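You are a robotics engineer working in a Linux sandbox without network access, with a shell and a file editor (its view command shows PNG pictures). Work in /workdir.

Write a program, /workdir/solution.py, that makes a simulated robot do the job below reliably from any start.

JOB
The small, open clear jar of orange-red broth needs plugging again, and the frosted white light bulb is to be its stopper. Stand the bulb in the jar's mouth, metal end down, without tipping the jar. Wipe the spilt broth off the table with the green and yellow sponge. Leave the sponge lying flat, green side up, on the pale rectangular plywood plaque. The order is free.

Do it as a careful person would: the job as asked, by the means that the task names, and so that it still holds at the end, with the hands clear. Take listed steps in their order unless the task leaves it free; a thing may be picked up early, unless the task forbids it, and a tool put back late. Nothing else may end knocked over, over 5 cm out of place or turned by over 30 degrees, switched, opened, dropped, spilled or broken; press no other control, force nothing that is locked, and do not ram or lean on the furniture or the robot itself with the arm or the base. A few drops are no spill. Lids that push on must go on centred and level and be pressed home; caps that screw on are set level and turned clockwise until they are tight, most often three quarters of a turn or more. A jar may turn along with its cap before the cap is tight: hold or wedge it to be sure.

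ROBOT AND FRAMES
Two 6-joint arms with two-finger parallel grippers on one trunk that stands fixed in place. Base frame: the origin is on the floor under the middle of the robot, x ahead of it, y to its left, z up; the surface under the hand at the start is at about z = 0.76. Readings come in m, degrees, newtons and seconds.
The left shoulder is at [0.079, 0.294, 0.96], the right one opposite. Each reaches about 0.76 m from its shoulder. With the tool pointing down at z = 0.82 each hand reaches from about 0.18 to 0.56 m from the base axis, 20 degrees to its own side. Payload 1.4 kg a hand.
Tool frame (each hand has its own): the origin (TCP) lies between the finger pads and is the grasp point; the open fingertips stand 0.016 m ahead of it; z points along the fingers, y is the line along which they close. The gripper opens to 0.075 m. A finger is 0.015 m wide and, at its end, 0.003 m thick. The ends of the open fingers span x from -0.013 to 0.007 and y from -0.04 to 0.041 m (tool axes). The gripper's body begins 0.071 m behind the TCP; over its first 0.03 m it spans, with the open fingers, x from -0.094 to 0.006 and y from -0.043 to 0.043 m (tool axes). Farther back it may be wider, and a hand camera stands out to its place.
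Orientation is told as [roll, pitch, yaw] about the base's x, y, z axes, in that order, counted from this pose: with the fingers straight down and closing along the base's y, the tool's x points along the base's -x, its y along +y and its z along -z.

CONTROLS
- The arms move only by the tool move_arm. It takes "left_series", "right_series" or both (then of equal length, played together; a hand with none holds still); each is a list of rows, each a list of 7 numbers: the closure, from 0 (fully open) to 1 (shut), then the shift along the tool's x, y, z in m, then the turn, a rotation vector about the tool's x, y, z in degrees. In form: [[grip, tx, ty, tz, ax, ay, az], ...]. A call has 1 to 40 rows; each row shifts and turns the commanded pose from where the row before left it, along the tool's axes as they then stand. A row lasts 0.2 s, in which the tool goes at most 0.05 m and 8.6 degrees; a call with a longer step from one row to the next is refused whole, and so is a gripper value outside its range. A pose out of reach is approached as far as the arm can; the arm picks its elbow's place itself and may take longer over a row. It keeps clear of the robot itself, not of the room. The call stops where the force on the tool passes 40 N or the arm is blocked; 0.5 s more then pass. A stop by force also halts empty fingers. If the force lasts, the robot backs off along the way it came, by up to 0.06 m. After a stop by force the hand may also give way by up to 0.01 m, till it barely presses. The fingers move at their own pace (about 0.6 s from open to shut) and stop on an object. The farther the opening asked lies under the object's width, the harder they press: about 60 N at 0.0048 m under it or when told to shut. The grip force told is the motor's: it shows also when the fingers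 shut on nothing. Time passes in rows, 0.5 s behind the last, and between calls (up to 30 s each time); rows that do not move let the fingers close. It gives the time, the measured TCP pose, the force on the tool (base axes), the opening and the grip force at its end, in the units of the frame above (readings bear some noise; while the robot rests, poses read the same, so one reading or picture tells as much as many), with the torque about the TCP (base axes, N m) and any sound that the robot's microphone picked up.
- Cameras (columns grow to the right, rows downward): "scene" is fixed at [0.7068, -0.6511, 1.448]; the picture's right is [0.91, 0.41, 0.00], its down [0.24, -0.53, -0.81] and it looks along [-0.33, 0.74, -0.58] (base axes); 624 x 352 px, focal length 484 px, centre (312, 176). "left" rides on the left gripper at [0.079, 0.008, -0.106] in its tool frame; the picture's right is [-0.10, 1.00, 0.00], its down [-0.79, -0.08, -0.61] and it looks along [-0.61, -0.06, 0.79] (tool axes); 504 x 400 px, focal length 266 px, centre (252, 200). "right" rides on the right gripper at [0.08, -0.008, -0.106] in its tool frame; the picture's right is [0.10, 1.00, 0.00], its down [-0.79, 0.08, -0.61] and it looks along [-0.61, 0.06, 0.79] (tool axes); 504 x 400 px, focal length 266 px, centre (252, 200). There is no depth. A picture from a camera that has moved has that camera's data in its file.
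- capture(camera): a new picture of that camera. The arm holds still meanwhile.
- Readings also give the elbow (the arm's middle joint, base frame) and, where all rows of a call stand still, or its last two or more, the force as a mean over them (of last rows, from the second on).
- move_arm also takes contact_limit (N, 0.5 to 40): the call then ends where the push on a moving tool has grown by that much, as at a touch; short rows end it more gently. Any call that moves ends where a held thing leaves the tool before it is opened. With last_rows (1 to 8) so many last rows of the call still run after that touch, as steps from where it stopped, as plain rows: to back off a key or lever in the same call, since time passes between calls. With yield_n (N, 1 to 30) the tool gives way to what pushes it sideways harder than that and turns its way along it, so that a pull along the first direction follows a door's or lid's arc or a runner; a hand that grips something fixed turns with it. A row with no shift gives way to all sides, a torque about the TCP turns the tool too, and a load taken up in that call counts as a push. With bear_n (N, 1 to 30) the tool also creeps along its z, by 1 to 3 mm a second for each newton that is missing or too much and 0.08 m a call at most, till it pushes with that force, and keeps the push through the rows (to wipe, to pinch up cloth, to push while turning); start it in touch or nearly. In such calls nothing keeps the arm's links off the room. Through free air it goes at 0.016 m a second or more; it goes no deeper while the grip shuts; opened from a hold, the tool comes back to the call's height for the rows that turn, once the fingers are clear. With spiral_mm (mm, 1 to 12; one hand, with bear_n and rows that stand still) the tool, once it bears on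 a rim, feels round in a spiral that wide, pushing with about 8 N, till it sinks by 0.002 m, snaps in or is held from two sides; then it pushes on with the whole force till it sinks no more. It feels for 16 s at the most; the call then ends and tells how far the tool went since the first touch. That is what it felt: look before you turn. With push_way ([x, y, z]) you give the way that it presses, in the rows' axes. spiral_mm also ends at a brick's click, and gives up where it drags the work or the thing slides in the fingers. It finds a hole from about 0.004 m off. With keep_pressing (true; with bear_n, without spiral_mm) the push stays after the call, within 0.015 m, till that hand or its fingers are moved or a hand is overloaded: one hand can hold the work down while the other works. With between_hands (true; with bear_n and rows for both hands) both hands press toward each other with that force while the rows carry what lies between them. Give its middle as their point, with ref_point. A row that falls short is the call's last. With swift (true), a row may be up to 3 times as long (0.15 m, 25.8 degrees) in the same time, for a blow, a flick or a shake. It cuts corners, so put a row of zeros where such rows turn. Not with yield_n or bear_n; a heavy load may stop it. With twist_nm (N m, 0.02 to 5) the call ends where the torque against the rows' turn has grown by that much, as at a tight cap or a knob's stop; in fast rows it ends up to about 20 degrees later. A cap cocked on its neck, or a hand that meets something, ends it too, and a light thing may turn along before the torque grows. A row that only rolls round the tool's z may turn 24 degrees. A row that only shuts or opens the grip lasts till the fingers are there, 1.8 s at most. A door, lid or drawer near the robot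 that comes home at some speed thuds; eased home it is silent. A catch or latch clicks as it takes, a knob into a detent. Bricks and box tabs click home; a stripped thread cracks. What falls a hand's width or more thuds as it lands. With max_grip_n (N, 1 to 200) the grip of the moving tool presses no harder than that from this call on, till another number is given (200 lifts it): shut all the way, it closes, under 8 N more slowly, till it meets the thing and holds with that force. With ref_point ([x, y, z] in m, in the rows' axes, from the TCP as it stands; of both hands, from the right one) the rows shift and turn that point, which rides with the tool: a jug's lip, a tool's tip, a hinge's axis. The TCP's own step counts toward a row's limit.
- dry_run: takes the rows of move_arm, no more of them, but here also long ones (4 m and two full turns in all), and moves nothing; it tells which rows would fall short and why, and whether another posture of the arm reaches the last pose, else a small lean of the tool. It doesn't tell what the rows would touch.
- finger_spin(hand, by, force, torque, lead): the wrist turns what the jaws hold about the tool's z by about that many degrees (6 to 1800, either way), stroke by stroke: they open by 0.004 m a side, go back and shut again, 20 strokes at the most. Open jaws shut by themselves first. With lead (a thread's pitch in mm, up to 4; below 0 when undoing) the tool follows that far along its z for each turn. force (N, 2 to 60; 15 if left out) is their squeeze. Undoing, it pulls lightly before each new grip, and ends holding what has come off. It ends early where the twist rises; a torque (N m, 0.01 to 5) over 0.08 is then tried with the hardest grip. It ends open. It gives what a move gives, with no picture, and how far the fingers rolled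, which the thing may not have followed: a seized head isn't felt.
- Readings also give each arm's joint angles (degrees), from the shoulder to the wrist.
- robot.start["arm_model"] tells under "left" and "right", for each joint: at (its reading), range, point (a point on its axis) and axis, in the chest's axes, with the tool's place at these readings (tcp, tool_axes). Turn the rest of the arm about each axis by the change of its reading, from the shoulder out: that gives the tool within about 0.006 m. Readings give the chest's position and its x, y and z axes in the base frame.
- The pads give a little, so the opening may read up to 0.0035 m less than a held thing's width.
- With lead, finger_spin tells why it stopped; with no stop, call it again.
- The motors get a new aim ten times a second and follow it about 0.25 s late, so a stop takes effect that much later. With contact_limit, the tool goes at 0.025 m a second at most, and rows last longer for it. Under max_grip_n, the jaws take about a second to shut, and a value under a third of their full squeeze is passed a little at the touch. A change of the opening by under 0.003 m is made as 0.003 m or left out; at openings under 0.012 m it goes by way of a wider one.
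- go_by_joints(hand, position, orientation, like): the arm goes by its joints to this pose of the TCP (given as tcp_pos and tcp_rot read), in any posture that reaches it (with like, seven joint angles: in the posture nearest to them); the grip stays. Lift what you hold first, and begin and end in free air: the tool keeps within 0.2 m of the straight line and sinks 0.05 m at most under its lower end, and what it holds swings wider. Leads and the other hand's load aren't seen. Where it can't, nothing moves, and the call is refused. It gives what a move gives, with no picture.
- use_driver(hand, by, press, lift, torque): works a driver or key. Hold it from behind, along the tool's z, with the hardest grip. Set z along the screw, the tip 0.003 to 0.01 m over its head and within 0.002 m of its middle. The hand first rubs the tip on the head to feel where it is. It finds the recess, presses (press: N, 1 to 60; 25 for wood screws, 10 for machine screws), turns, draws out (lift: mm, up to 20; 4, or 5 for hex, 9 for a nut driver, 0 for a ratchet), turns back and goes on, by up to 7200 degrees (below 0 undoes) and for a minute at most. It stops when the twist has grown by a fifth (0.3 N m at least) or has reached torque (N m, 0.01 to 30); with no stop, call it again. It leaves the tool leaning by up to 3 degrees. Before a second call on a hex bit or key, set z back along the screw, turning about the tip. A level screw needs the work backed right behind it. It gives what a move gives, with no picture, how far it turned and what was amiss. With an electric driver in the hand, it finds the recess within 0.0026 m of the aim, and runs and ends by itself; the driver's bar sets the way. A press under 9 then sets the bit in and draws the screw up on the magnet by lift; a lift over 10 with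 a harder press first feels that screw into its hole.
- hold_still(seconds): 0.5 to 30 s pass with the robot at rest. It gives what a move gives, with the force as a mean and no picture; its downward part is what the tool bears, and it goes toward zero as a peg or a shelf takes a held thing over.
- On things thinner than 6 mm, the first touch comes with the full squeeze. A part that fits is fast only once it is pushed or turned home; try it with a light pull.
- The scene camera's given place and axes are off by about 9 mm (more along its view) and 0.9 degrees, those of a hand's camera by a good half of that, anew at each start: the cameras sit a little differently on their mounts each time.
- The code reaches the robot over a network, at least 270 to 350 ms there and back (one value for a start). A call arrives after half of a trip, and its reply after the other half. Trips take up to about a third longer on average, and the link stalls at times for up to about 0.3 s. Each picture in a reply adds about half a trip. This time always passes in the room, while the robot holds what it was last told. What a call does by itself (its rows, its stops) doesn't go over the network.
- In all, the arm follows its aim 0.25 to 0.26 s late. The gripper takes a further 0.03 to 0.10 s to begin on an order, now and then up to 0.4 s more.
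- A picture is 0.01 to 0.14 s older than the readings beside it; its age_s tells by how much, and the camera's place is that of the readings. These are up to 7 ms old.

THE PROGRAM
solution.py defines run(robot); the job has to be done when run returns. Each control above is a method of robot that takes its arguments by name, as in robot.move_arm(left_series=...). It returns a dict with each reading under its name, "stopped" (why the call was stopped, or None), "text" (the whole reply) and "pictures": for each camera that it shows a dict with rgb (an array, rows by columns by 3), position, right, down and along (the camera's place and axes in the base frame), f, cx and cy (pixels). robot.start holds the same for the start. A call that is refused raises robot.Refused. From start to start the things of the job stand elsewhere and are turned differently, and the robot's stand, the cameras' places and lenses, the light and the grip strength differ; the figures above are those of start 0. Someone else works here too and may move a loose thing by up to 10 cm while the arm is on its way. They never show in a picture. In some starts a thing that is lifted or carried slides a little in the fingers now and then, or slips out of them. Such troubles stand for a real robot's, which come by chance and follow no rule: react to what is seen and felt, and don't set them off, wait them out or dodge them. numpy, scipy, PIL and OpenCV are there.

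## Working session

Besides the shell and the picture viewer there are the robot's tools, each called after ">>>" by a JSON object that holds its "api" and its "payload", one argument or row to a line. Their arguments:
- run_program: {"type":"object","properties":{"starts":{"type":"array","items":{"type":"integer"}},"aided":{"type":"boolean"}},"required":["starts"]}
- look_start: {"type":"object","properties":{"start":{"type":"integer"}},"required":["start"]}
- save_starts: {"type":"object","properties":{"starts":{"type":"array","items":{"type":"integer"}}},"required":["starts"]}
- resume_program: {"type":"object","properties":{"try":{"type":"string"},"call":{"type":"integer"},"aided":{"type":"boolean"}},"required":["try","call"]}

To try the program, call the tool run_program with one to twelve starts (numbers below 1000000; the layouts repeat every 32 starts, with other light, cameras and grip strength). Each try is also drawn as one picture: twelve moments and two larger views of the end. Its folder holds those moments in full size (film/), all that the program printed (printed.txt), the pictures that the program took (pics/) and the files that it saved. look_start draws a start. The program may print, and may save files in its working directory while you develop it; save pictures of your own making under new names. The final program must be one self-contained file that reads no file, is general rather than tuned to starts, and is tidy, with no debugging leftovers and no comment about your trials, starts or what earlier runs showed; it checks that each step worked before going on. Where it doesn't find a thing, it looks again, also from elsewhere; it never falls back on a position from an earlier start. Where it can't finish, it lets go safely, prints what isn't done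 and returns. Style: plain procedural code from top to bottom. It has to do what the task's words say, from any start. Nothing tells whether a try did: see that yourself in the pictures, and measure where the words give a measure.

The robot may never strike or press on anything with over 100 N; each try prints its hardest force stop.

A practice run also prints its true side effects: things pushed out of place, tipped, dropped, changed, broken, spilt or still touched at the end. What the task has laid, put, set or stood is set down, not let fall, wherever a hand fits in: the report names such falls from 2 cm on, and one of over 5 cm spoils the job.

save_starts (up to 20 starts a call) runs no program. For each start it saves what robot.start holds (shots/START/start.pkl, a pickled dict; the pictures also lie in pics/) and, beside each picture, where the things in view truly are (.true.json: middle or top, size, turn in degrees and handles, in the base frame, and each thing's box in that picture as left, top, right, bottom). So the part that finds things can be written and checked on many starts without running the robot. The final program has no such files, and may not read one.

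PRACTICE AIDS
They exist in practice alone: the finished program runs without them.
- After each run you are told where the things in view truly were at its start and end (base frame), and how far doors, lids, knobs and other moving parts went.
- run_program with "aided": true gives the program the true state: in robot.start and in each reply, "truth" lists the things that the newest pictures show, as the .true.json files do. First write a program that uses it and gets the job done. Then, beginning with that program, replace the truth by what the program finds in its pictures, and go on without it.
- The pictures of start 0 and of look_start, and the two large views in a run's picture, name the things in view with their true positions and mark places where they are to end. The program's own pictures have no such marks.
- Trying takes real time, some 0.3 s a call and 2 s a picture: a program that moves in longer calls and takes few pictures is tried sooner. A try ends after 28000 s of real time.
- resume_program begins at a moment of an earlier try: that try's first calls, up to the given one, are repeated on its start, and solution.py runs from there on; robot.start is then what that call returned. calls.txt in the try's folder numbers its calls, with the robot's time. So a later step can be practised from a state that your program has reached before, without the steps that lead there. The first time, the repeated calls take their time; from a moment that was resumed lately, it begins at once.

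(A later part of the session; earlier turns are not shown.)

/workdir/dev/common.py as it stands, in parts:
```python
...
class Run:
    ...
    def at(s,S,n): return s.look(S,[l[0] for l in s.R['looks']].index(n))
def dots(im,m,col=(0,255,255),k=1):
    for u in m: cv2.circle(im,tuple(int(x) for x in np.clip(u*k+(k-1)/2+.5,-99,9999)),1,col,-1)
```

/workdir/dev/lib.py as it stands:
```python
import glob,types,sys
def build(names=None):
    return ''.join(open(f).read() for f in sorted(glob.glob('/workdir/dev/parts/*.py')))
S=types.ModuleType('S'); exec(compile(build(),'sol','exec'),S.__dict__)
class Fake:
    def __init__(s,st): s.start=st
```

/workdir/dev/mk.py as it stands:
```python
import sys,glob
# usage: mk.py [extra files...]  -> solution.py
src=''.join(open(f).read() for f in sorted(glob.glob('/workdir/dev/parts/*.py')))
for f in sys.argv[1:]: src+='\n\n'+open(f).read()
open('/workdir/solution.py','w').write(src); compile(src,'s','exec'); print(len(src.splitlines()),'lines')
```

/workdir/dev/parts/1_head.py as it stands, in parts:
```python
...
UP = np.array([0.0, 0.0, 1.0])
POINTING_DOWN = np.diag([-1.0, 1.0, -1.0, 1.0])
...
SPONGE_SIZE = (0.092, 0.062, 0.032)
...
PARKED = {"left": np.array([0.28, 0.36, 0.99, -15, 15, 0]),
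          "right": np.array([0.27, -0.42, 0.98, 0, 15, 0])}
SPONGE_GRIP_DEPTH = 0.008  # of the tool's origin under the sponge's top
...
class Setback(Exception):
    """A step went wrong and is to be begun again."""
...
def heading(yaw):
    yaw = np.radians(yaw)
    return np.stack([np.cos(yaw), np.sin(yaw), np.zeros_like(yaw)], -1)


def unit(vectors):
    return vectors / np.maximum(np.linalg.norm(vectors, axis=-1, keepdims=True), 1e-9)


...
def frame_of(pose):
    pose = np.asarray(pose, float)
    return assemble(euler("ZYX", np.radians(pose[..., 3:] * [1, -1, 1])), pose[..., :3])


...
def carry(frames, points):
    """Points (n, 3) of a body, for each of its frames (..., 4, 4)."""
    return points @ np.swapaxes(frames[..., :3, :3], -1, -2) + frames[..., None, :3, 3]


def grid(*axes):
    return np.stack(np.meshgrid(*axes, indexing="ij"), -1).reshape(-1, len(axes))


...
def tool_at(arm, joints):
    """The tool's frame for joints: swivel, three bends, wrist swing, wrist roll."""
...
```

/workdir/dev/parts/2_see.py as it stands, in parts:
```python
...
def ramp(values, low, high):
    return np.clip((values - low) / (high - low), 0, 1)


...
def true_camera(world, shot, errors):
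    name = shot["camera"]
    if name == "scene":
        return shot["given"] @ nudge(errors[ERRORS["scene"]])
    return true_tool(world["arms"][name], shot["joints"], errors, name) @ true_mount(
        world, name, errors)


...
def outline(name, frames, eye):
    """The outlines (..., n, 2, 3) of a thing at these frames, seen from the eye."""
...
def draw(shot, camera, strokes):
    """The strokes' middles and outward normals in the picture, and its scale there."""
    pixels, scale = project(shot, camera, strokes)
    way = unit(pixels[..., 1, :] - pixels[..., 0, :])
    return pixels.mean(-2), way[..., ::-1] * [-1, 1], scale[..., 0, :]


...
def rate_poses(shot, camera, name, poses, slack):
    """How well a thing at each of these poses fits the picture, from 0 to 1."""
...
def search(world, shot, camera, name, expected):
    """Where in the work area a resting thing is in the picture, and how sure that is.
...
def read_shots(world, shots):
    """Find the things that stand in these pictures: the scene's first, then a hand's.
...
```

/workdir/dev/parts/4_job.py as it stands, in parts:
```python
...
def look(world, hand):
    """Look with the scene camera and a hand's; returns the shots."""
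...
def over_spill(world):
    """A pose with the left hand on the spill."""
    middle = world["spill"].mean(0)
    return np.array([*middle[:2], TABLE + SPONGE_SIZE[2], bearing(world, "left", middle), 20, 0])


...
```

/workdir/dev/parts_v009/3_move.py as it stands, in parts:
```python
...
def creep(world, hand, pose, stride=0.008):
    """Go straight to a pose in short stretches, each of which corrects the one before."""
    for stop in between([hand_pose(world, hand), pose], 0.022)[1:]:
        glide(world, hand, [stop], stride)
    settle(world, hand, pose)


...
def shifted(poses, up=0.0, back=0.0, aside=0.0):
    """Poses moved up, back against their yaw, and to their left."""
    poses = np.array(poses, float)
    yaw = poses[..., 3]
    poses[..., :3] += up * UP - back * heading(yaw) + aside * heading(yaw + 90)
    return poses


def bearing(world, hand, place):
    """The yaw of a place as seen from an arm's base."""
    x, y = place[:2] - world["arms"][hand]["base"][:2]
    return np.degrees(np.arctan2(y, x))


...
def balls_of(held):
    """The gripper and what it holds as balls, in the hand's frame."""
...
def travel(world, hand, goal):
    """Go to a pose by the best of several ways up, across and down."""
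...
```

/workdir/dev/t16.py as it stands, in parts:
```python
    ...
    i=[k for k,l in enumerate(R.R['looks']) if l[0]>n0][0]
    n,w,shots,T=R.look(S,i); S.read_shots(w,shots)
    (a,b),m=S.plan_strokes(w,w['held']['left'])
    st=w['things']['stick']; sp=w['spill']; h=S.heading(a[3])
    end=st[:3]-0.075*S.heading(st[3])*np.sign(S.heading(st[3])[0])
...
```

```bash
cd /workdir && head -2 runs/014_start0/probe.txt | cut -c1-900; tail -n +3 runs/014_start0/probe.txt | sed 's/left hand//; s/ and [0-9.]* degrees//; s/the arm would meet//' | cut -c1-120
```

```text
{'stopped': None, 'text': "left hand would fall short: row 3 (row 3: the arm would meet the robot's body; short by 0.112 m and 0.0 degrees; no clear posture reaches the last pose from here)", 'left hand would fall short': "row 3 (row 3: the arm would meet the robot's body; short by 0.112 m and 0.0 degrees; no clear posture reaches the last pose from here)", 'truth': [{'name': 'frosted bulb', 'centre': [0.53, -0.14, 0.817], 'size': [0.06, 0.06, 0.106], 'yaw': -90.0, 'tilt': 0, 'foot_top_z': [0.764, 0.87]}, {'name': 'bead jar', 'top': [0.673, 0.026, 0.764], 'size': [0.045, 0.045], 'yaw': 81.0}, {'name': 'sponge', 'centre': [0.488, 0.24, 0.776], 'corners': [[0.535, 0.214, 0.763], [0.53, 0.274, 0.777], [0.441, 0.266, 0.789], [0.446, 0.206, 0.763]], 'top_z': 0.792}, {'name': 'plywood plaque', 'top': [0.369, -0.055, 0.772], 'size': [0.06, 0.06], 'yaw': 50.0}, {'name': 'plywood plaque', 'centre
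0.0 0 0 0.78 left hand would fall short: row 3 (row 3: the arm would meet the robot's body; short by 0.112 m and 0.0 degrees; no clear posture reaches the last pose from here)
0.0 0 0 0.8  would fall short: row 3 (row 3:  the robot's body; short by 0.113 m; no clear posture reaches the last pose
0.0 0 0 0.83  would fall short: row 3 (row 3:  the robot's body; short by 0.113 m; no clear posture reaches the last pos
0.0 0 0 0.86  would fall short: row 3 (row 3:  the robot's body; short by 0.113 m; no clear posture reaches the last pos
0.0 0 0 0.9  would fall short: row 3 (row 3:  the robot's body; short by 0.028 m; no clear posture reaches the last pose
0.0 0 0 0.95  would fall short: row 3 (row 3:  the robot's body; short by 0.028 m; no clear posture reaches the last pos
0.0 0 20 0.78  would fall short: row 3 (row 3:  the robot's body; short by 0.243 m; no clear posture reaches the last po
0.0 0 20 0.8  would fall short: row 3 (row 3:  the robot's body; short by 0.132 m; no clear posture reaches the last pos
0.0 0 20 0.83  would fall short: row 3 (row 3:  the robot's body; short by 0.123 m; no clear posture reaches the last po
0.0 0 20 0.86  would fall short: row 3 (row 3:  the robot's body; short by 0.113 m; no clear posture reaches the last po
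0.0 0 20 0.9  would fall short: row 3 (row 3:  the robot's body; short by 0.064 m; no clear posture reaches the last pos
0.0 0 20 0.95  would fall short: row 3 (row 3:  the robot's body; short by 0.064 m; no clear posture reaches the last po
0.0 0 40 0.78  would fall short: row 3 (row 3:  the robot's body; short by 0.263 m; no clear posture reaches the last po
0.0 0 40 0.8  would fall short: row 3 (row 3:  the robot's body; short by 0.263 m; no clear posture reaches the last pos
0.0 0 40 0.83  would fall short: row 3 (row 3:  the robot's body; short by 0.263 m; no clear posture reaches the last po
0.0 0 40 0.86  would fall short: row 3 (row 3:  the robot's body; short by 0.113 m; no clear posture reaches the last po
0.0 0 40 0.9  would fall short: row 3 (row 3:  the robot's body; short by 0.083 m; no clear posture reaches the last pos
0.0 0 40 0.95  would fall short: row 3 (row 3:  the robot's body; short by 0.083 m; no clear posture reaches the last po
-0.12 0 20 0.78  would fall short: row 1, 3 (row 1: joint 4 at its end (1 is at the shoulder); short by 0.013 m; no clea
-0.12 0 20 0.8  would fall short: row 1, 3 (row 1: joint 4 at its end (1 is at the shoulder); short by 0.013 m; no clear
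-0.12 0 20 0.83  would fall short: row 1, 3 (row 1: joint 4 at its end (1 is at the shoulder); short by 0.013 m; no clea
-0.12 0 20 0.86  would fall short: row 1, 3 (row 1: joint 4 at its end (1 is at the shoulder); short by 0.013 m; no clea
-0.12 0 20 0.9  would fall short: row 1 (row 1: joint 4 at its end (1 is at the shoulder); short by 0.013 m; another pos
-0.12 0 20 0.95  would fall short: row 1, 2 (row 1: joint 4 at its end (1 is at the shoulder); short by 0.013 m; another
0.12 0 20 0.78  would fall short: row 3 (row 3:  the robot's body; short by 0.24 m; no clear posture reaches the last po
0.12 0 20 0.8  would fall short: row 3 (row 3:  the robot's body; short by 0.134 m; no clear posture reaches the last po
0.12 0 20 0.83  would fall short: row 3 (row 3:  the robot's body; short by 0.122 m; no clear posture reaches the last p
0.12 0 20 0.86  would fall short: row 3 (row 3:  the robot's body; short by 0.111 m; no clear posture reaches the last p
0.12 0 20 0.9 every row is in reach
0.12 0 20 0.95 every row is in reach
0.0 -90 20 0.78  would fall short: row 3 (row 3:  the robot's body; short by 0.168 m; no clear posture reaches the last 
0.0 -90 20 0.8  would fall short: row 3 (row 3:  the robot's body; short by 0.168 m; no clear posture reaches the last p
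0.0 -90 20 0.83  would fall short: row 3 (row 3:  the robot's body; short by 0.157 m; no clear posture reaches the last 
0.0 -90 20 0.86  would fall short: row 3 (row 3:  the robot's body; short by 0.145 m; no clear posture reaches the last 
0.0 -90 20 0.9 every row is in reach
0.0 -90 20 0.95 every row is in reach
0.0 -140 20 0.78  would fall short: row 3 (row 3:  the robot's body; short by 0.194 m; no clear posture reaches the last
0.0 -140 20 0.8  would fall short: row 3 (row 3:  the robot's body; short by 0.173 m; no clear posture reaches the last 
0.0 -140 20 0.83  would fall short: row 3 (row 3:  the robot's body; short by 0.155 m; no clear posture reaches the last
0.0 -140 20 0.86  would fall short: row 3 (row 3:  the robot's body; short by 0.143 m; no clear posture reaches the last
0.0 -140 20 0.9  would fall short: row 3 (row 3:  the robot's body; short by 0.016 m; no clear posture reaches the last 
0.0 -140 20 0.95  would fall short: row 3 (row 3:  the robot's body; short by 0.016 m; no clear posture reaches the last
0.0 40 20 0.78  would fall short: row 3 (row 3:  the robot's body; short by 0.217 m; no clear posture reaches the last p
0.0 40 20 0.8  would fall short: row 3 (row 3:  the robot's body; short by 0.164 m; no clear posture reaches the last po
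0.0 40 20 0.83  would fall short: row 3 (row 3:  the robot's body; short by 0.153 m; no clear posture reaches the last p
0.0 40 20 0.86  would fall short: row 3 (row 3:  the robot's body; short by 0.138 m; no clear posture reaches the last p
0.0 40 20 0.9  would fall short: row 3 (row 3: joint 6 at its end (1 is at the shoulder); short by 0.086 m; no clear pos
0.0 40 20 0.95  would fall short: row 3 (row 3: joint 6 at its end (1 is at the shoulder); short by 0.086 m; no clear po
```

```bash
cd /workdir/dev && python - <<'E'
s=open('t16.py').read()
s=s.replace("n,w,shots,T=R.look(S,i); S.read_shots(w,shots)","n,w,shots,T=R.look(S,i); S.read_shots(w,shots); w['spill']=R.R['looks'][i+1][1]['spill'] if R.R['looks'][i+1][0]>n+8 else R.R['looks'][i+2][1]['spill']")
s=s.replace("    st=w['things']['stick'];","    print('   stick known','stick' in w['things'],[sorted(x['shows']) for x in shots][1], 'est-true',{k:((w['things'][k][:2]-T[k][:2])*1e3).round().tolist() for k in ('jar','stick') if k in w['things'] and k in T})\n    if 'stick' not in w['things']: continue\n    st=w['things']['stick'];")
open('t16.py','w').write(s)
E
python t16.py 010_start{10,11,12,13,14,16,17,21}
```

```text
   stick known True ['bulb', 'stick'] est-true {'jar': [-1.0, -2.0], 'stick': [-2.0, -4.0]}
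010_start10 yaw -16 tilt 30.0 merit 0.028 far edge - spill 7 stick - far edge 13 spill size 64.0 65.0
   outward offsets [3, 12, 11, 12, 6, 8, 5, 5, -2]
   stick known True ['stick'] est-true {'jar': [-5.0, 3.0], 'stick': [-6.0, 2.0]}
010_start11 yaw -11 tilt 20.0 merit 0.027 far edge - spill 7 stick - far edge 12 spill size 64.0 71.0
   outward offsets [2, 10, 9, 11, 5, 8, 5, 7, 1]
   stick known True ['bulb', 'plaque', 'stick'] est-true {'jar': [-11.0, -3.0], 'stick': [-13.0, -5.0]}
010_start12 yaw -13 tilt 30.0 merit 0.028 far edge - spill 7 stick - far edge 13 spill size 64.0 69.0
   outward offsets [2, 9, 9, 15, 11, 10, 1, 9, 9]
   stick known True ['bulb', 'stick'] est-true {'jar': [-12.0, 6.0], 'stick': [-14.0, 6.0]}
010_start13 yaw -9 tilt 20.0 merit 0.027 far edge - spill 9 stick - far edge 12 spill size 62.0 70.0
   outward offsets [0, 5, 6, 13, 11, 8, -1, 7, 8]
   stick known True ['bulb', 'jar', 'stick'] est-true {'jar': [-3.0, 3.0], 'stick': [-4.0, 3.0]}
010_start14 yaw -12 tilt 20.0 merit 0.027 far edge - spill 5 stick - far edge 14 spill size 67.0 71.0
   outward offsets [3, 6, 5, 10, 8, 7, 0, 6, 8]
   stick known True ['stick'] est-true {'jar': [-9.0, -1.0], 'stick': [-10.0, -1.0]}
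010_start16 yaw -10 tilt 20.0 merit 0.028 far edge - spill 8 stick - far edge 14 spill size 64.0 70.0
   outward offsets [1, 7, 7, 13, 11, 7, -2, 6, 6]
   stick known True ['bulb', 'stick'] est-true {'jar': [2.0, -3.0], 'stick': [2.0, -5.0]}
010_start17 yaw -8 tilt 20.0 merit 0.027 far edge - spill 9 stick - far edge 12 spill size 62.0 70.0
   outward offsets [2, 9, 9, 6, 0, 6, 4, 4, -3]
   stick known False [] est-true {'jar': [-9.0, 1.0]}
```

```bash
cd /workdir/dev && dev=1; grep '\] look' ../runs/010_start21/log.txt | head -8 | cut -c1-100; cat > t18.py <<'E'
import sys
from common import *
from lib import S
ims=[]
for a in sys.argv[2:]:
    d,n=a.split(':'); R=Run(d); name=sys.argv[1]
    _,w,shots,T=R.at(S,int(n)); S.read_shots(w,shots); row=[]
    for s in shots:
        cam=S.true_camera(w,s,w['errors']); pose,score=S.search(w,s,cam,name,None); print(a,s['camera'],pose,score,T.get(name))
        im=s['rgb'][...,::-1].copy()
        if pose is not None: dots(im,S.draw(s,cam,S.outline(name,S.frame_of(pose),cam[:3,3]))[0],(255,255,0))
        row.append(cv2.resize(im,None,fx=352/im.shape[0],fy=352/im.shape[0]))
    ims.append(np.hstack(row))
cv2.imwrite('/workdir/pics/looks.png',np.vstack(ims))
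E
python t18.py stick 010_start21:12 010_start21:28
```

```text
[0] look s:bu,ja,pl,sp | bu(3,-9) ja(3,-10) pl(3,-11) sp(2,-12) 0.4s
[3] look s:bu,ja,pl,sp l:bu,ja,pl,sp | bu(-2,-4) ja(-1,-4) pl(-1,-5) sp(-1,-7) 2.2s
[6] look s:bu,ja,pl,sp l:bu,ja,pl | bu(-3,-4) ja(-0,-3) pl(-1,-4) sp(0,-5) 1.2s
[9] look s:bu,ja,pl,sp l:sp | bu(-6,-1) ja(-3,-1) pl(-5,-1) sp(-2,-3) 1.9s
[12] look s:bu,sp l: | bu(-6,-1) sp(-2,-3) 1.5s
[15] look s:bu,ja,pl,sp l:ja,pl,sp | bu(-10,0) ja(-7,0) pl(-9,0) sp(-6,-2) 3.3s
[18] look s:bu,ja,pl,sp l:sp | bu(-11,1) ja(-8,1) pl(-10,1) sp(-7,-1) 2.5s
[28] look s:bu,ja,pl l: | bu(-11,1) ja(-9,1) pl(-10,1) 0.7s
010_start21:12 scene [ 0.1833  0.245   0.762  88.      0.      0.    ] 0.48870194 [  0.614   0.063   0.761 -23.      0.   ]
010_start21:12 left [  0.4703  -0.2637   0.762  108.       0.       0.    ] 0.5255375 [  0.614   0.063   0.761 -23.      0.   ]
010_start21:28 scene [ 0.1717 -0.2403  0.762  92.      0.      0.    ] 0.51395094 [  0.614   0.063   0.761 -23.      0.   ]
010_start21:28 left [  0.5683   0.0677   0.762  156.       0.       0.    ] 0.64757854 [  0.614   0.063   0.761 -23.      0.   ]
```

View /workdir/pics/looks.png

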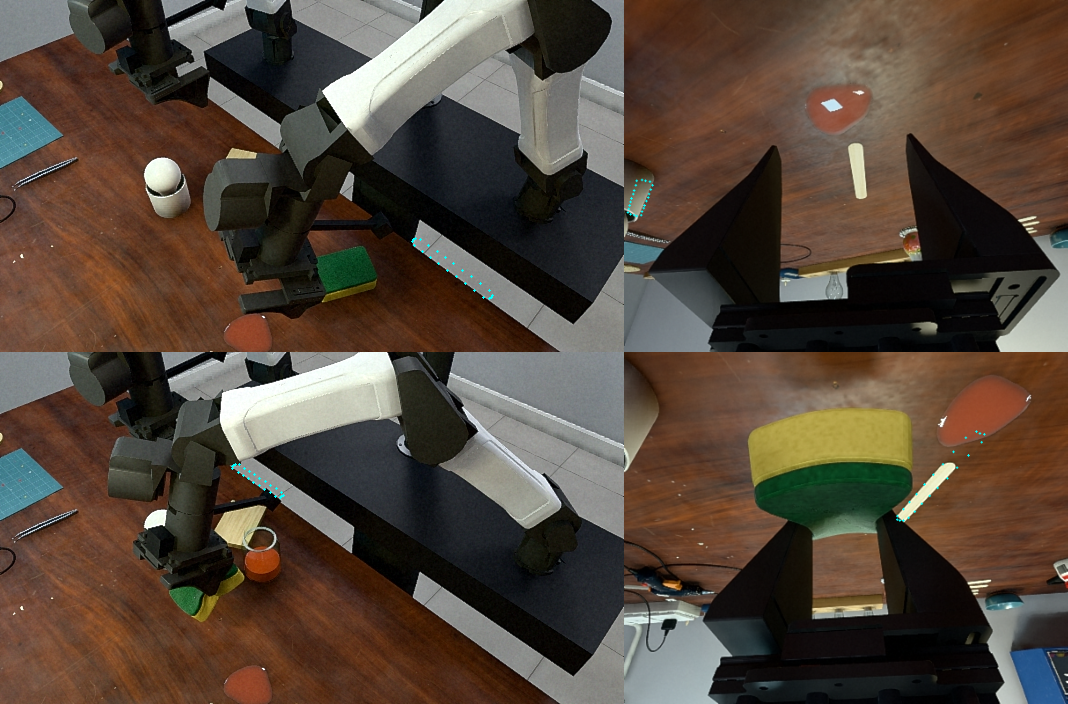

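```bash
cd /workdir/dev && grep -n -A8 '^LOOKS' parts/2_see.py; cat > /tmp/t.py <<'E'
import sys; sys.path.insert(0,'/workdir/dev')
from common import *
from lib import S
R=Run('010_start21'); _,w,shots,T=R.at(S,12); s=shots[1]; cam=S.true_camera(w,s,w['errors'])
p=np.array([0.614-0.006,0.063-0.001,0.762,-23,0,0]); m=S.draw(s,cam,S.outline('stick',S.frame_of(p),cam[:3,3]))[0]
print(m.min(0),m.max(0)); ys,xs=np.nonzero(s['maps']['bright'][150:240,240:290]>0.5); print(xs.min()+240,ys.min()+150,xs.max()+240,ys.max()+150, s['rgb'][195,266], s['maps']['pale'][195,266], s['maps']['bright'][195,266])
g=S.grid(np.arange(-0.04,0.04,0.002),np.arange(-0.02,0.02,0.002),[0],np.arange(-10,11,2),[0],[0])+p
for sl in (0.007,0.003):
    r=S.rate_poses(s,cam,'stick',g,sl); print(sl,r.max(),g[r.argmax()])
E
python /tmp/t.py
```

```text
105:LOOKS = {"sponge": ("green", "greenness"), "plaque": ("pale", "light"),
106-         "stick": ("bright", "light"), "jar": ("bright", "light"), "bulb": ("white", "blue"),
107-         "whole bulb": ("grey", "colour"), "fingers": ("dark", "dark")}
108-
109-
110-def neck_outline(frames, eye):
111-    """The two sides of a bulb's neck, and the line where its metal end begins."""
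112-    toward, up = (eye - frames[..., :3, 3])[..., None, :], frames[..., None, :3, 2]
113-    side = unit(np.cross(toward, up))
[261.9448 161.6961] [282.2956 226.1626]
240 150 289 232 [223 223 188] 0.9687589 1.0
0.007 0.5558226 [  0.612   0.052   0.762 -25.      0.      0.   ]
0.003 0.5089758 [  0.606   0.054   0.762 -25.      0.      0.   ]
```

```bash
cd /workdir/dev && cat > ed.py <<'E'
def sub(f,a,b):
    f='/workdir/dev/parts/'+{1:'1_head.py',2:'2_see.py',3:'3_move.py',4:'4_job.py'}.get(f,f)
    s=open(f).read(); assert s.count(a)==1,(f,a,s.count(a)); open(f,'w').write(s.replace(a,b))
E
python - <<'E'
from ed import sub
sub(2,'''    return {"green":''','''    bright = neutral * ramp(b / g, 0.50, 0.66) * ramp(g, 60, 110)
    over_glare = cv2.morphologyEx(g, cv2.MORPH_TOPHAT, np.ones((45, 45), np.uint8))
    return {"green":''')
sub(2,'''            "bright": neutral * ramp(b / g, 0.50, 0.66) * ramp(g, 60, 110),
''','''            "bright": bright, "narrow": bright * ramp(over_glare, 35, 65),
''')
sub(2,'"stick": ("bright", "light")','"stick": ("narrow", "light")')
sub(1,'''PARKED = {"left": np.array([0.28, 0.36, 0.99, -15, 15, 0]),
          "right": np.array([0.27, -0.42, 0.98, 0, 15, 0])}''','''PARKED = {"left": np.array([0.26, 0.42, 0.99, 10, 10, 0]),
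          "right": np.array([0.25, -0.45, 0.99, -25, 10, 0])}''')
sub(1,'''AMPLE =''','''CROSSBAR_FRONT, CROSSBAR_TOP = 0.163, 0.850  # of the robot's body
AMPLE =''')
sub(1,'''WIPING_FORCE = 2.5
''','''SPONGE_BULGE = 0.007  # how much lower than its size tells a squeezed sponge hangs
WIPING_FORCE = 2.5
WIPING_STRETCH = 0.008  # how far the soft arm gives outward as it presses on the table
''')
sub(3,'''    balls = balls_of(held)
    centres = carry(frames, balls[:, :3])[..., None, :]
''','''    balls = balls_of(held)
    x, _, z = np.moveaxis(carry(tool_at(world["arms"][hand], joints) @ POINTING_DOWN, balls[:, :3]), -1, 0)
    gaps = np.minimum(x, np.maximum(x - CROSSBAR_FRONT, z - CROSSBAR_TOP))
    least = np.minimum(least, (gaps - balls[:, 3]).min(-1))
    centres = carry(frames, balls[:, :3])[..., None, :]
''')
sub(3,'''        if stopped:
            return False
''','''        if "out of reach" in world["reply"]["text"]:
            raise Setback("the arm cannot go there")
        if stopped:
            return False
''')
sub(4,'''    z = plaque[2] + SPONGE_SIZE[2] - SPONGE_GRIP_DEPTH
    yaws''','''    z = plaque[2] + SPONGE_SIZE[2] - SPONGE_GRIP_DEPTH + SPONGE_BULGE
    yaws''')
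sub(4,'''    world["things"]["sponge"] = pose * [1, 1, 1, 1, 0, 0] + [0, 0, SPONGE_GRIP_DEPTH, 0, 0, 0]
''','''    world["things"]["sponge"] = shifted(pose, SPONGE_GRIP_DEPTH - SPONGE_BULGE) * [1, 1, 1, 1, 0, 0]
''')
sub(4,'''    travel(world, "left", shifted(start, 0.03))
    creep(world, "left", start)
    # Pressed straight down, the soft arm would stretch outward.
    push = -unit(UP + 0.4 * heading(bearing(world, "left", start)))
''','''    outward = heading(bearing(world, "left", start))
    start, turn = (pose - np.pad(WIPING_STRETCH * outward, (0, 3)) for pose in (start, turn))
    travel(world, "left", shifted(start, 0.03))
    creep(world, "left", start)
    push = -unit(UP + 0.4 * outward)
''')
sub(4,'''              - 0.00005 * np.abs(options[:, 0]) + 0.1 * options[:, 3])''','''              - 0.00005 * np.abs(options[:, 0]) + 0.1 * options[:, 3] + 0.25 * options[:, 1])''')
sub(4,'''    for step in (clean_up, plug_jar):''','''    travel(world, "right", PARKED["right"])
    for step in (clean_up, plug_jar):''')
E
python t18.py stick 010_start21:12 010_start21:28 009_start6:9;  python t16.py 010_start{10,12,14,17}; cat t13.py | head -40
```

```text
010_start21:12 scene [ 0.1857  0.357   0.762  88.      0.      0.    ] 0.48740077 [  0.614   0.063   0.761 -23.      0.   ]
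010_start21:12 left [  0.6057   0.056    0.762  156.       0.       0.    ] 1.0 [  0.614   0.063   0.761 -23.      0.   ]
010_start21:28 scene [ 0.1717 -0.2403  0.762  92.      0.      0.    ] 0.51397574 [  0.614   0.063   0.761 -23.      0.   ]
010_start21:28 left [  0.5683   0.0677   0.762  156.       0.       0.    ] 0.66639 [  0.614   0.063   0.761 -23.      0.   ]
009_start6:9 scene [ 0.195   0.1447  0.762  12.      0.      0.    ] 0.621496 [  0.714   0.113   0.761 -23.      0.   ]
009_start6:9 left [  0.706    0.1143   0.762  156.       0.       0.    ] 0.9844995 [  0.714   0.113   0.761 -23.      0.   ]
   stick known True ['bulb', 'stick'] est-true {'jar': [-1.0, -2.0], 'stick': [-2.0, -4.0]}
010_start10 yaw -16 tilt 30.0 merit 0.029 far edge - spill 7 stick - far edge 13 spill size 64.0 65.0
   outward offsets [3, 13, 11, 12, 6, 8, 5, 5, -2]
   stick known True ['bulb', 'plaque', 'stick'] est-true {'jar': [-11.0, -3.0], 'stick': [-13.0, -5.0]}
010_start12 yaw -13 tilt 30.0 merit 0.029 far edge - spill 7 stick - far edge 13 spill size 64.0 69.0
   outward offsets [2, 9, 9, 15, 11, 10, 1, 9, 9]
   stick known True ['bulb', 'jar', 'stick'] est-true {'jar': [-3.0, 3.0], 'stick': [-4.0, 3.0]}
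010_start14 yaw -12 tilt 20.0 merit 0.028 far edge - spill 5 stick - far edge 14 spill size 67.0 71.0
   outward offsets [3, 5, 5, 10, 8, 7, 0, 6, 8]
   stick known True ['bulb', 'stick'] est-true {'jar': [2.0, -3.0], 'stick': [3.0, -5.0]}
010_start17 yaw 2 tilt 20.0 merit 0.029 far edge - spill 7 stick - far edge 16 spill size 60.0 71.0
   outward offsets [-5, 17, 20, 8, -6, 5, 18, 10, -13]
from common import *
from lib import *
import time
for s in range(32):
    st,T,B=load(s); w=S.new_world(Fake(st))
    if 'jar' not in T: T['jar']=np.array([T['bulb'][0]+.16,T['bulb'][1]+.02,0,0])
    if 'stick' not in T: T['stick']=np.array([T['bulb'][0]+.184,T['bulb'][1]+.253,0,-23])
    for n,z in dict(sponge=.792,plaque=.772,stick=.762,jar=.8427,bulb=.84).items(): w['things'][n]=np.array([*T[n][:2],z,T[n][3],0,0])
    w['things']['cup']=w['things']['bulb']; c=T['bulb'][:2]+[.07,.30]
    P=S.grid(np.arange(-.03,.031,.002),np.arange(-.03,.031,.002)); P=P[np.linalg.norm(P,axis=1)<.031]; w['spill']=np.c_[P+c,np.full(len(P),.76)]
    t0=time.time(); g=S.plan_sponge_grip(w); t1=time.time()-t0; held=S.sponge_in_hand(g[4]); r=S.room(w,'left',g,None,['sponge'])
    del w['things']['sponge']
    e,m=S.plan_strokes(w,held); l,ml=S.plan_laying(w,held)
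    o=f"{s:2d} sp y{g[3]:4.0f} t{g[4]:2.0f} r{r*1e3:3.0f} | wipe y{e[0,3]:4.0f} len{np.linalg.norm(e[0]-e[1])*1e3:3.0f} m{m*1e3:3.0f} | lay off{S.wrap(l[3]-T['plaque'][3],180):3.0f} r{S.room(w,'left',l,held,['plaque'])*1e3:3.0f} m{ml*1e3:3.0f}"
    w['things']['sponge']=l*[1,1,1,1,0,0]+[0,0,.008,0,0,0]
    for h in S.HANDS:
        g,m=S.plan_bulb_grip(w,h); held={'name':'bulb','offset':np.linalg.inv(S.frame_of([0,0,0,0,g[4],0]))}; p,mp=S.plan_seating(w,h,held)
        o+=f" | {h[0]} y{g[3]:4.0f} t{g[4]:2.0f} m{m*1e3:3.0f} seat t{p[4]:2.0f} m{mp*1e3:3.0f}"
    print(o)
print(t1)
```

```bash
cd /workdir/dev && python - <<'E'
from ed import sub
sub(4,"- 0.00005 * np.abs(options[:, 0]) + 0.1","- 0.00015 * np.abs(options[:, 0]) + 0.1")
E
sed -i "s/^    for h in S.HANDS:/    for h in ['right']:/" t13.py; python t13.py; cd ..; python dev/mk.py dev/wrap.py
```

```text
 0 sp y   5 t30 r131 | wipe y -15 len102 m 28 | lay off  0 r 90 m 25 | r y  19 t70 m 45 seat t70 m 25
 1 sp y  63 t30 r 39 | wipe y -25 len 81 m 24 | lay off  0 r 52 m 24 | r y  19 t45 m 50 seat t45 m 25
 2 sp y -11 t20 r 46 | wipe y -21 len101 m 29 | lay off  0 r116 m 25 | r y  15 t55 m 48 seat t55 m 25
 3 sp y -66 t20 r 92 | wipe y -10 len102 m 28 | lay off  0 r 58 m 25 | r y  47 t45 m 48 seat t45 m 25
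 4 sp y -32 t30 r 81 | wipe y -15 len102 m 28 | lay off  0 r 55 m 24 | r y  19 t50 m 49 seat t50 m 25
 5 sp y -79 t20 r 89 | wipe y -18 len101 m 29 | lay off  0 r 28 m 25 | r y  23 t45 m 50 seat t45 m 25
 6 sp y -16 t40 r 31 | wipe y -15 len102 m 28 | lay off  0 r 26 m 24 | r y  19 t50 m 49 seat t50 m 25
 7 sp y  38 t40 r119 | wipe y -10 len102 m 28 | lay off-10 r 27 m 23 | r y  27 t60 m 47 seat t60 m 25
 8 sp y  -5 t30 r 85 | wipe y -16 len101 m 28 | lay off  0 r 42 m 25 | r y  21 t50 m 49 seat t50 m 25
 9 sp y  -1 t20 r 49 | wipe y -10 len102 m 28 | lay off  0 r 71 m 24 | r y  27 t45 m 50 seat t45 m 25
10 sp y  42 t30 r 62 | wipe y -15 len102 m 28 | lay off  0 r 48 m 24 | r y  19 t50 m 49 seat t50 m 25
11 sp y -37 t20 r 89 | wipe y -10 len102 m 28 | lay off  0 r 87 m 25 | r y  27 t45 m 50 seat t45 m 25
12 sp y  31 t30 r 67 | wipe y -21 len101 m 29 | lay off  0 r 31 m 25 | r y  15 t45 m 50 seat t45 m 25
13 sp y -36 t 0 r 32 | wipe y -18 len101 m 29 | lay off  0 r 46 m 24 | r y  23 t45 m 50 seat t45 m 25
14 sp y -64 t20 r118 | wipe y -21 len101 m 29 | lay off  0 r 41 m 24 | r y  15 t45 m 50 seat t45 m 25
15 sp y  -6 t20 r 58 | wipe y -21 len101 m 29 | lay off  0 r 75 m 25 | r y  15 t45 m 50 seat t45 m 25
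16 sp y -61 t 0 r 55 | wipe y -18 len101 m 29 | lay off  0 r 26 m 24 | r y  23 t45 m 50 seat t45 m 25
17 sp y -16 t10 r 51 | wipe y -16 len101 m 27 | lay off-10 r 24 m 22 | r y  21 t55 m 48 seat t55 m 25
18 sp y -37 t10 r113 | wipe y -28 len101 m 26 | lay off  0 r 22 m 21 | r y  23 t50 m 49 seat t50 m 25
19 sp y -45 t20 r111 | wipe y  -9 len102 m 27 | lay off  0 r 45 m 25 | r y  24 t55 m 48 seat t55 m 25
20 sp y   8 t10 r 32 | wipe y -10 len102 m 27 | lay off  0 r 37 m 24 | r y  27 t50 m 49 seat t50 m 25
21 sp y -29 t20 r 39 | wipe y -23 len101 m 29 | lay off-80 r 26 m 13 | r y  17 t45 m 50 seat t45 m 25
22 sp y -89 t20 r 19 | wipe y  -9 len102 m 26 | lay off  0 r 52 m 24 | r y  24 t45 m 50 seat t45 m 25
23 sp y  27 t40 r 78 | wipe y -16 len101 m 27 | lay off 10 r 30 m 23 | r y  21 t45 m 50 seat t45 m 25
24 sp y -58 t20 r 76 | wipe y -18 len101 m 29 | lay off  0 r 24 m 24 | r y  23 t45 m 50 seat t45 m 25
25 sp y  63 t20 r 56 | wipe y -10 len102 m 28 | lay off  0 r 26 m 25 | r y  27 t45 m 50 seat t45 m 25
26 sp y -12 t30 r 31 | wipe y -21 len101 m 29 | lay off-20 r 27 m 22 | r y  35 t45 m 48 seat t45 m 25
27 sp y  27 t20 r 31 | wipe y -18 len101 m 29 | lay off  0 r 31 m 25 | r y  23 t45 m 50 seat t45 m 25
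28 sp y  -4 t20 r 16 | wipe y -21 len101 m 29 | lay off  0 r 65 m 25 | r y  15 t45 m 50 seat t45 m 25
29 sp y -82 t20 r 83 | wipe y -10 len102 m 28 | lay off  0 r 44 m 25 | r y  27 t45 m 50 seat t45 m 25
30 sp y   6 t30 r 91 | wipe y -16 len101 m 28 | lay off-30 r 33 m 19 | r y  21 t45 m 50 seat t45 m 25
31 sp y -39 t40 r104 | wipe y -19 len101 m 29 | lay off-50 r 25 m 17 | r y  53 t55 m 44 seat t55 m 25
1.4784905910491943
1356 lines
```

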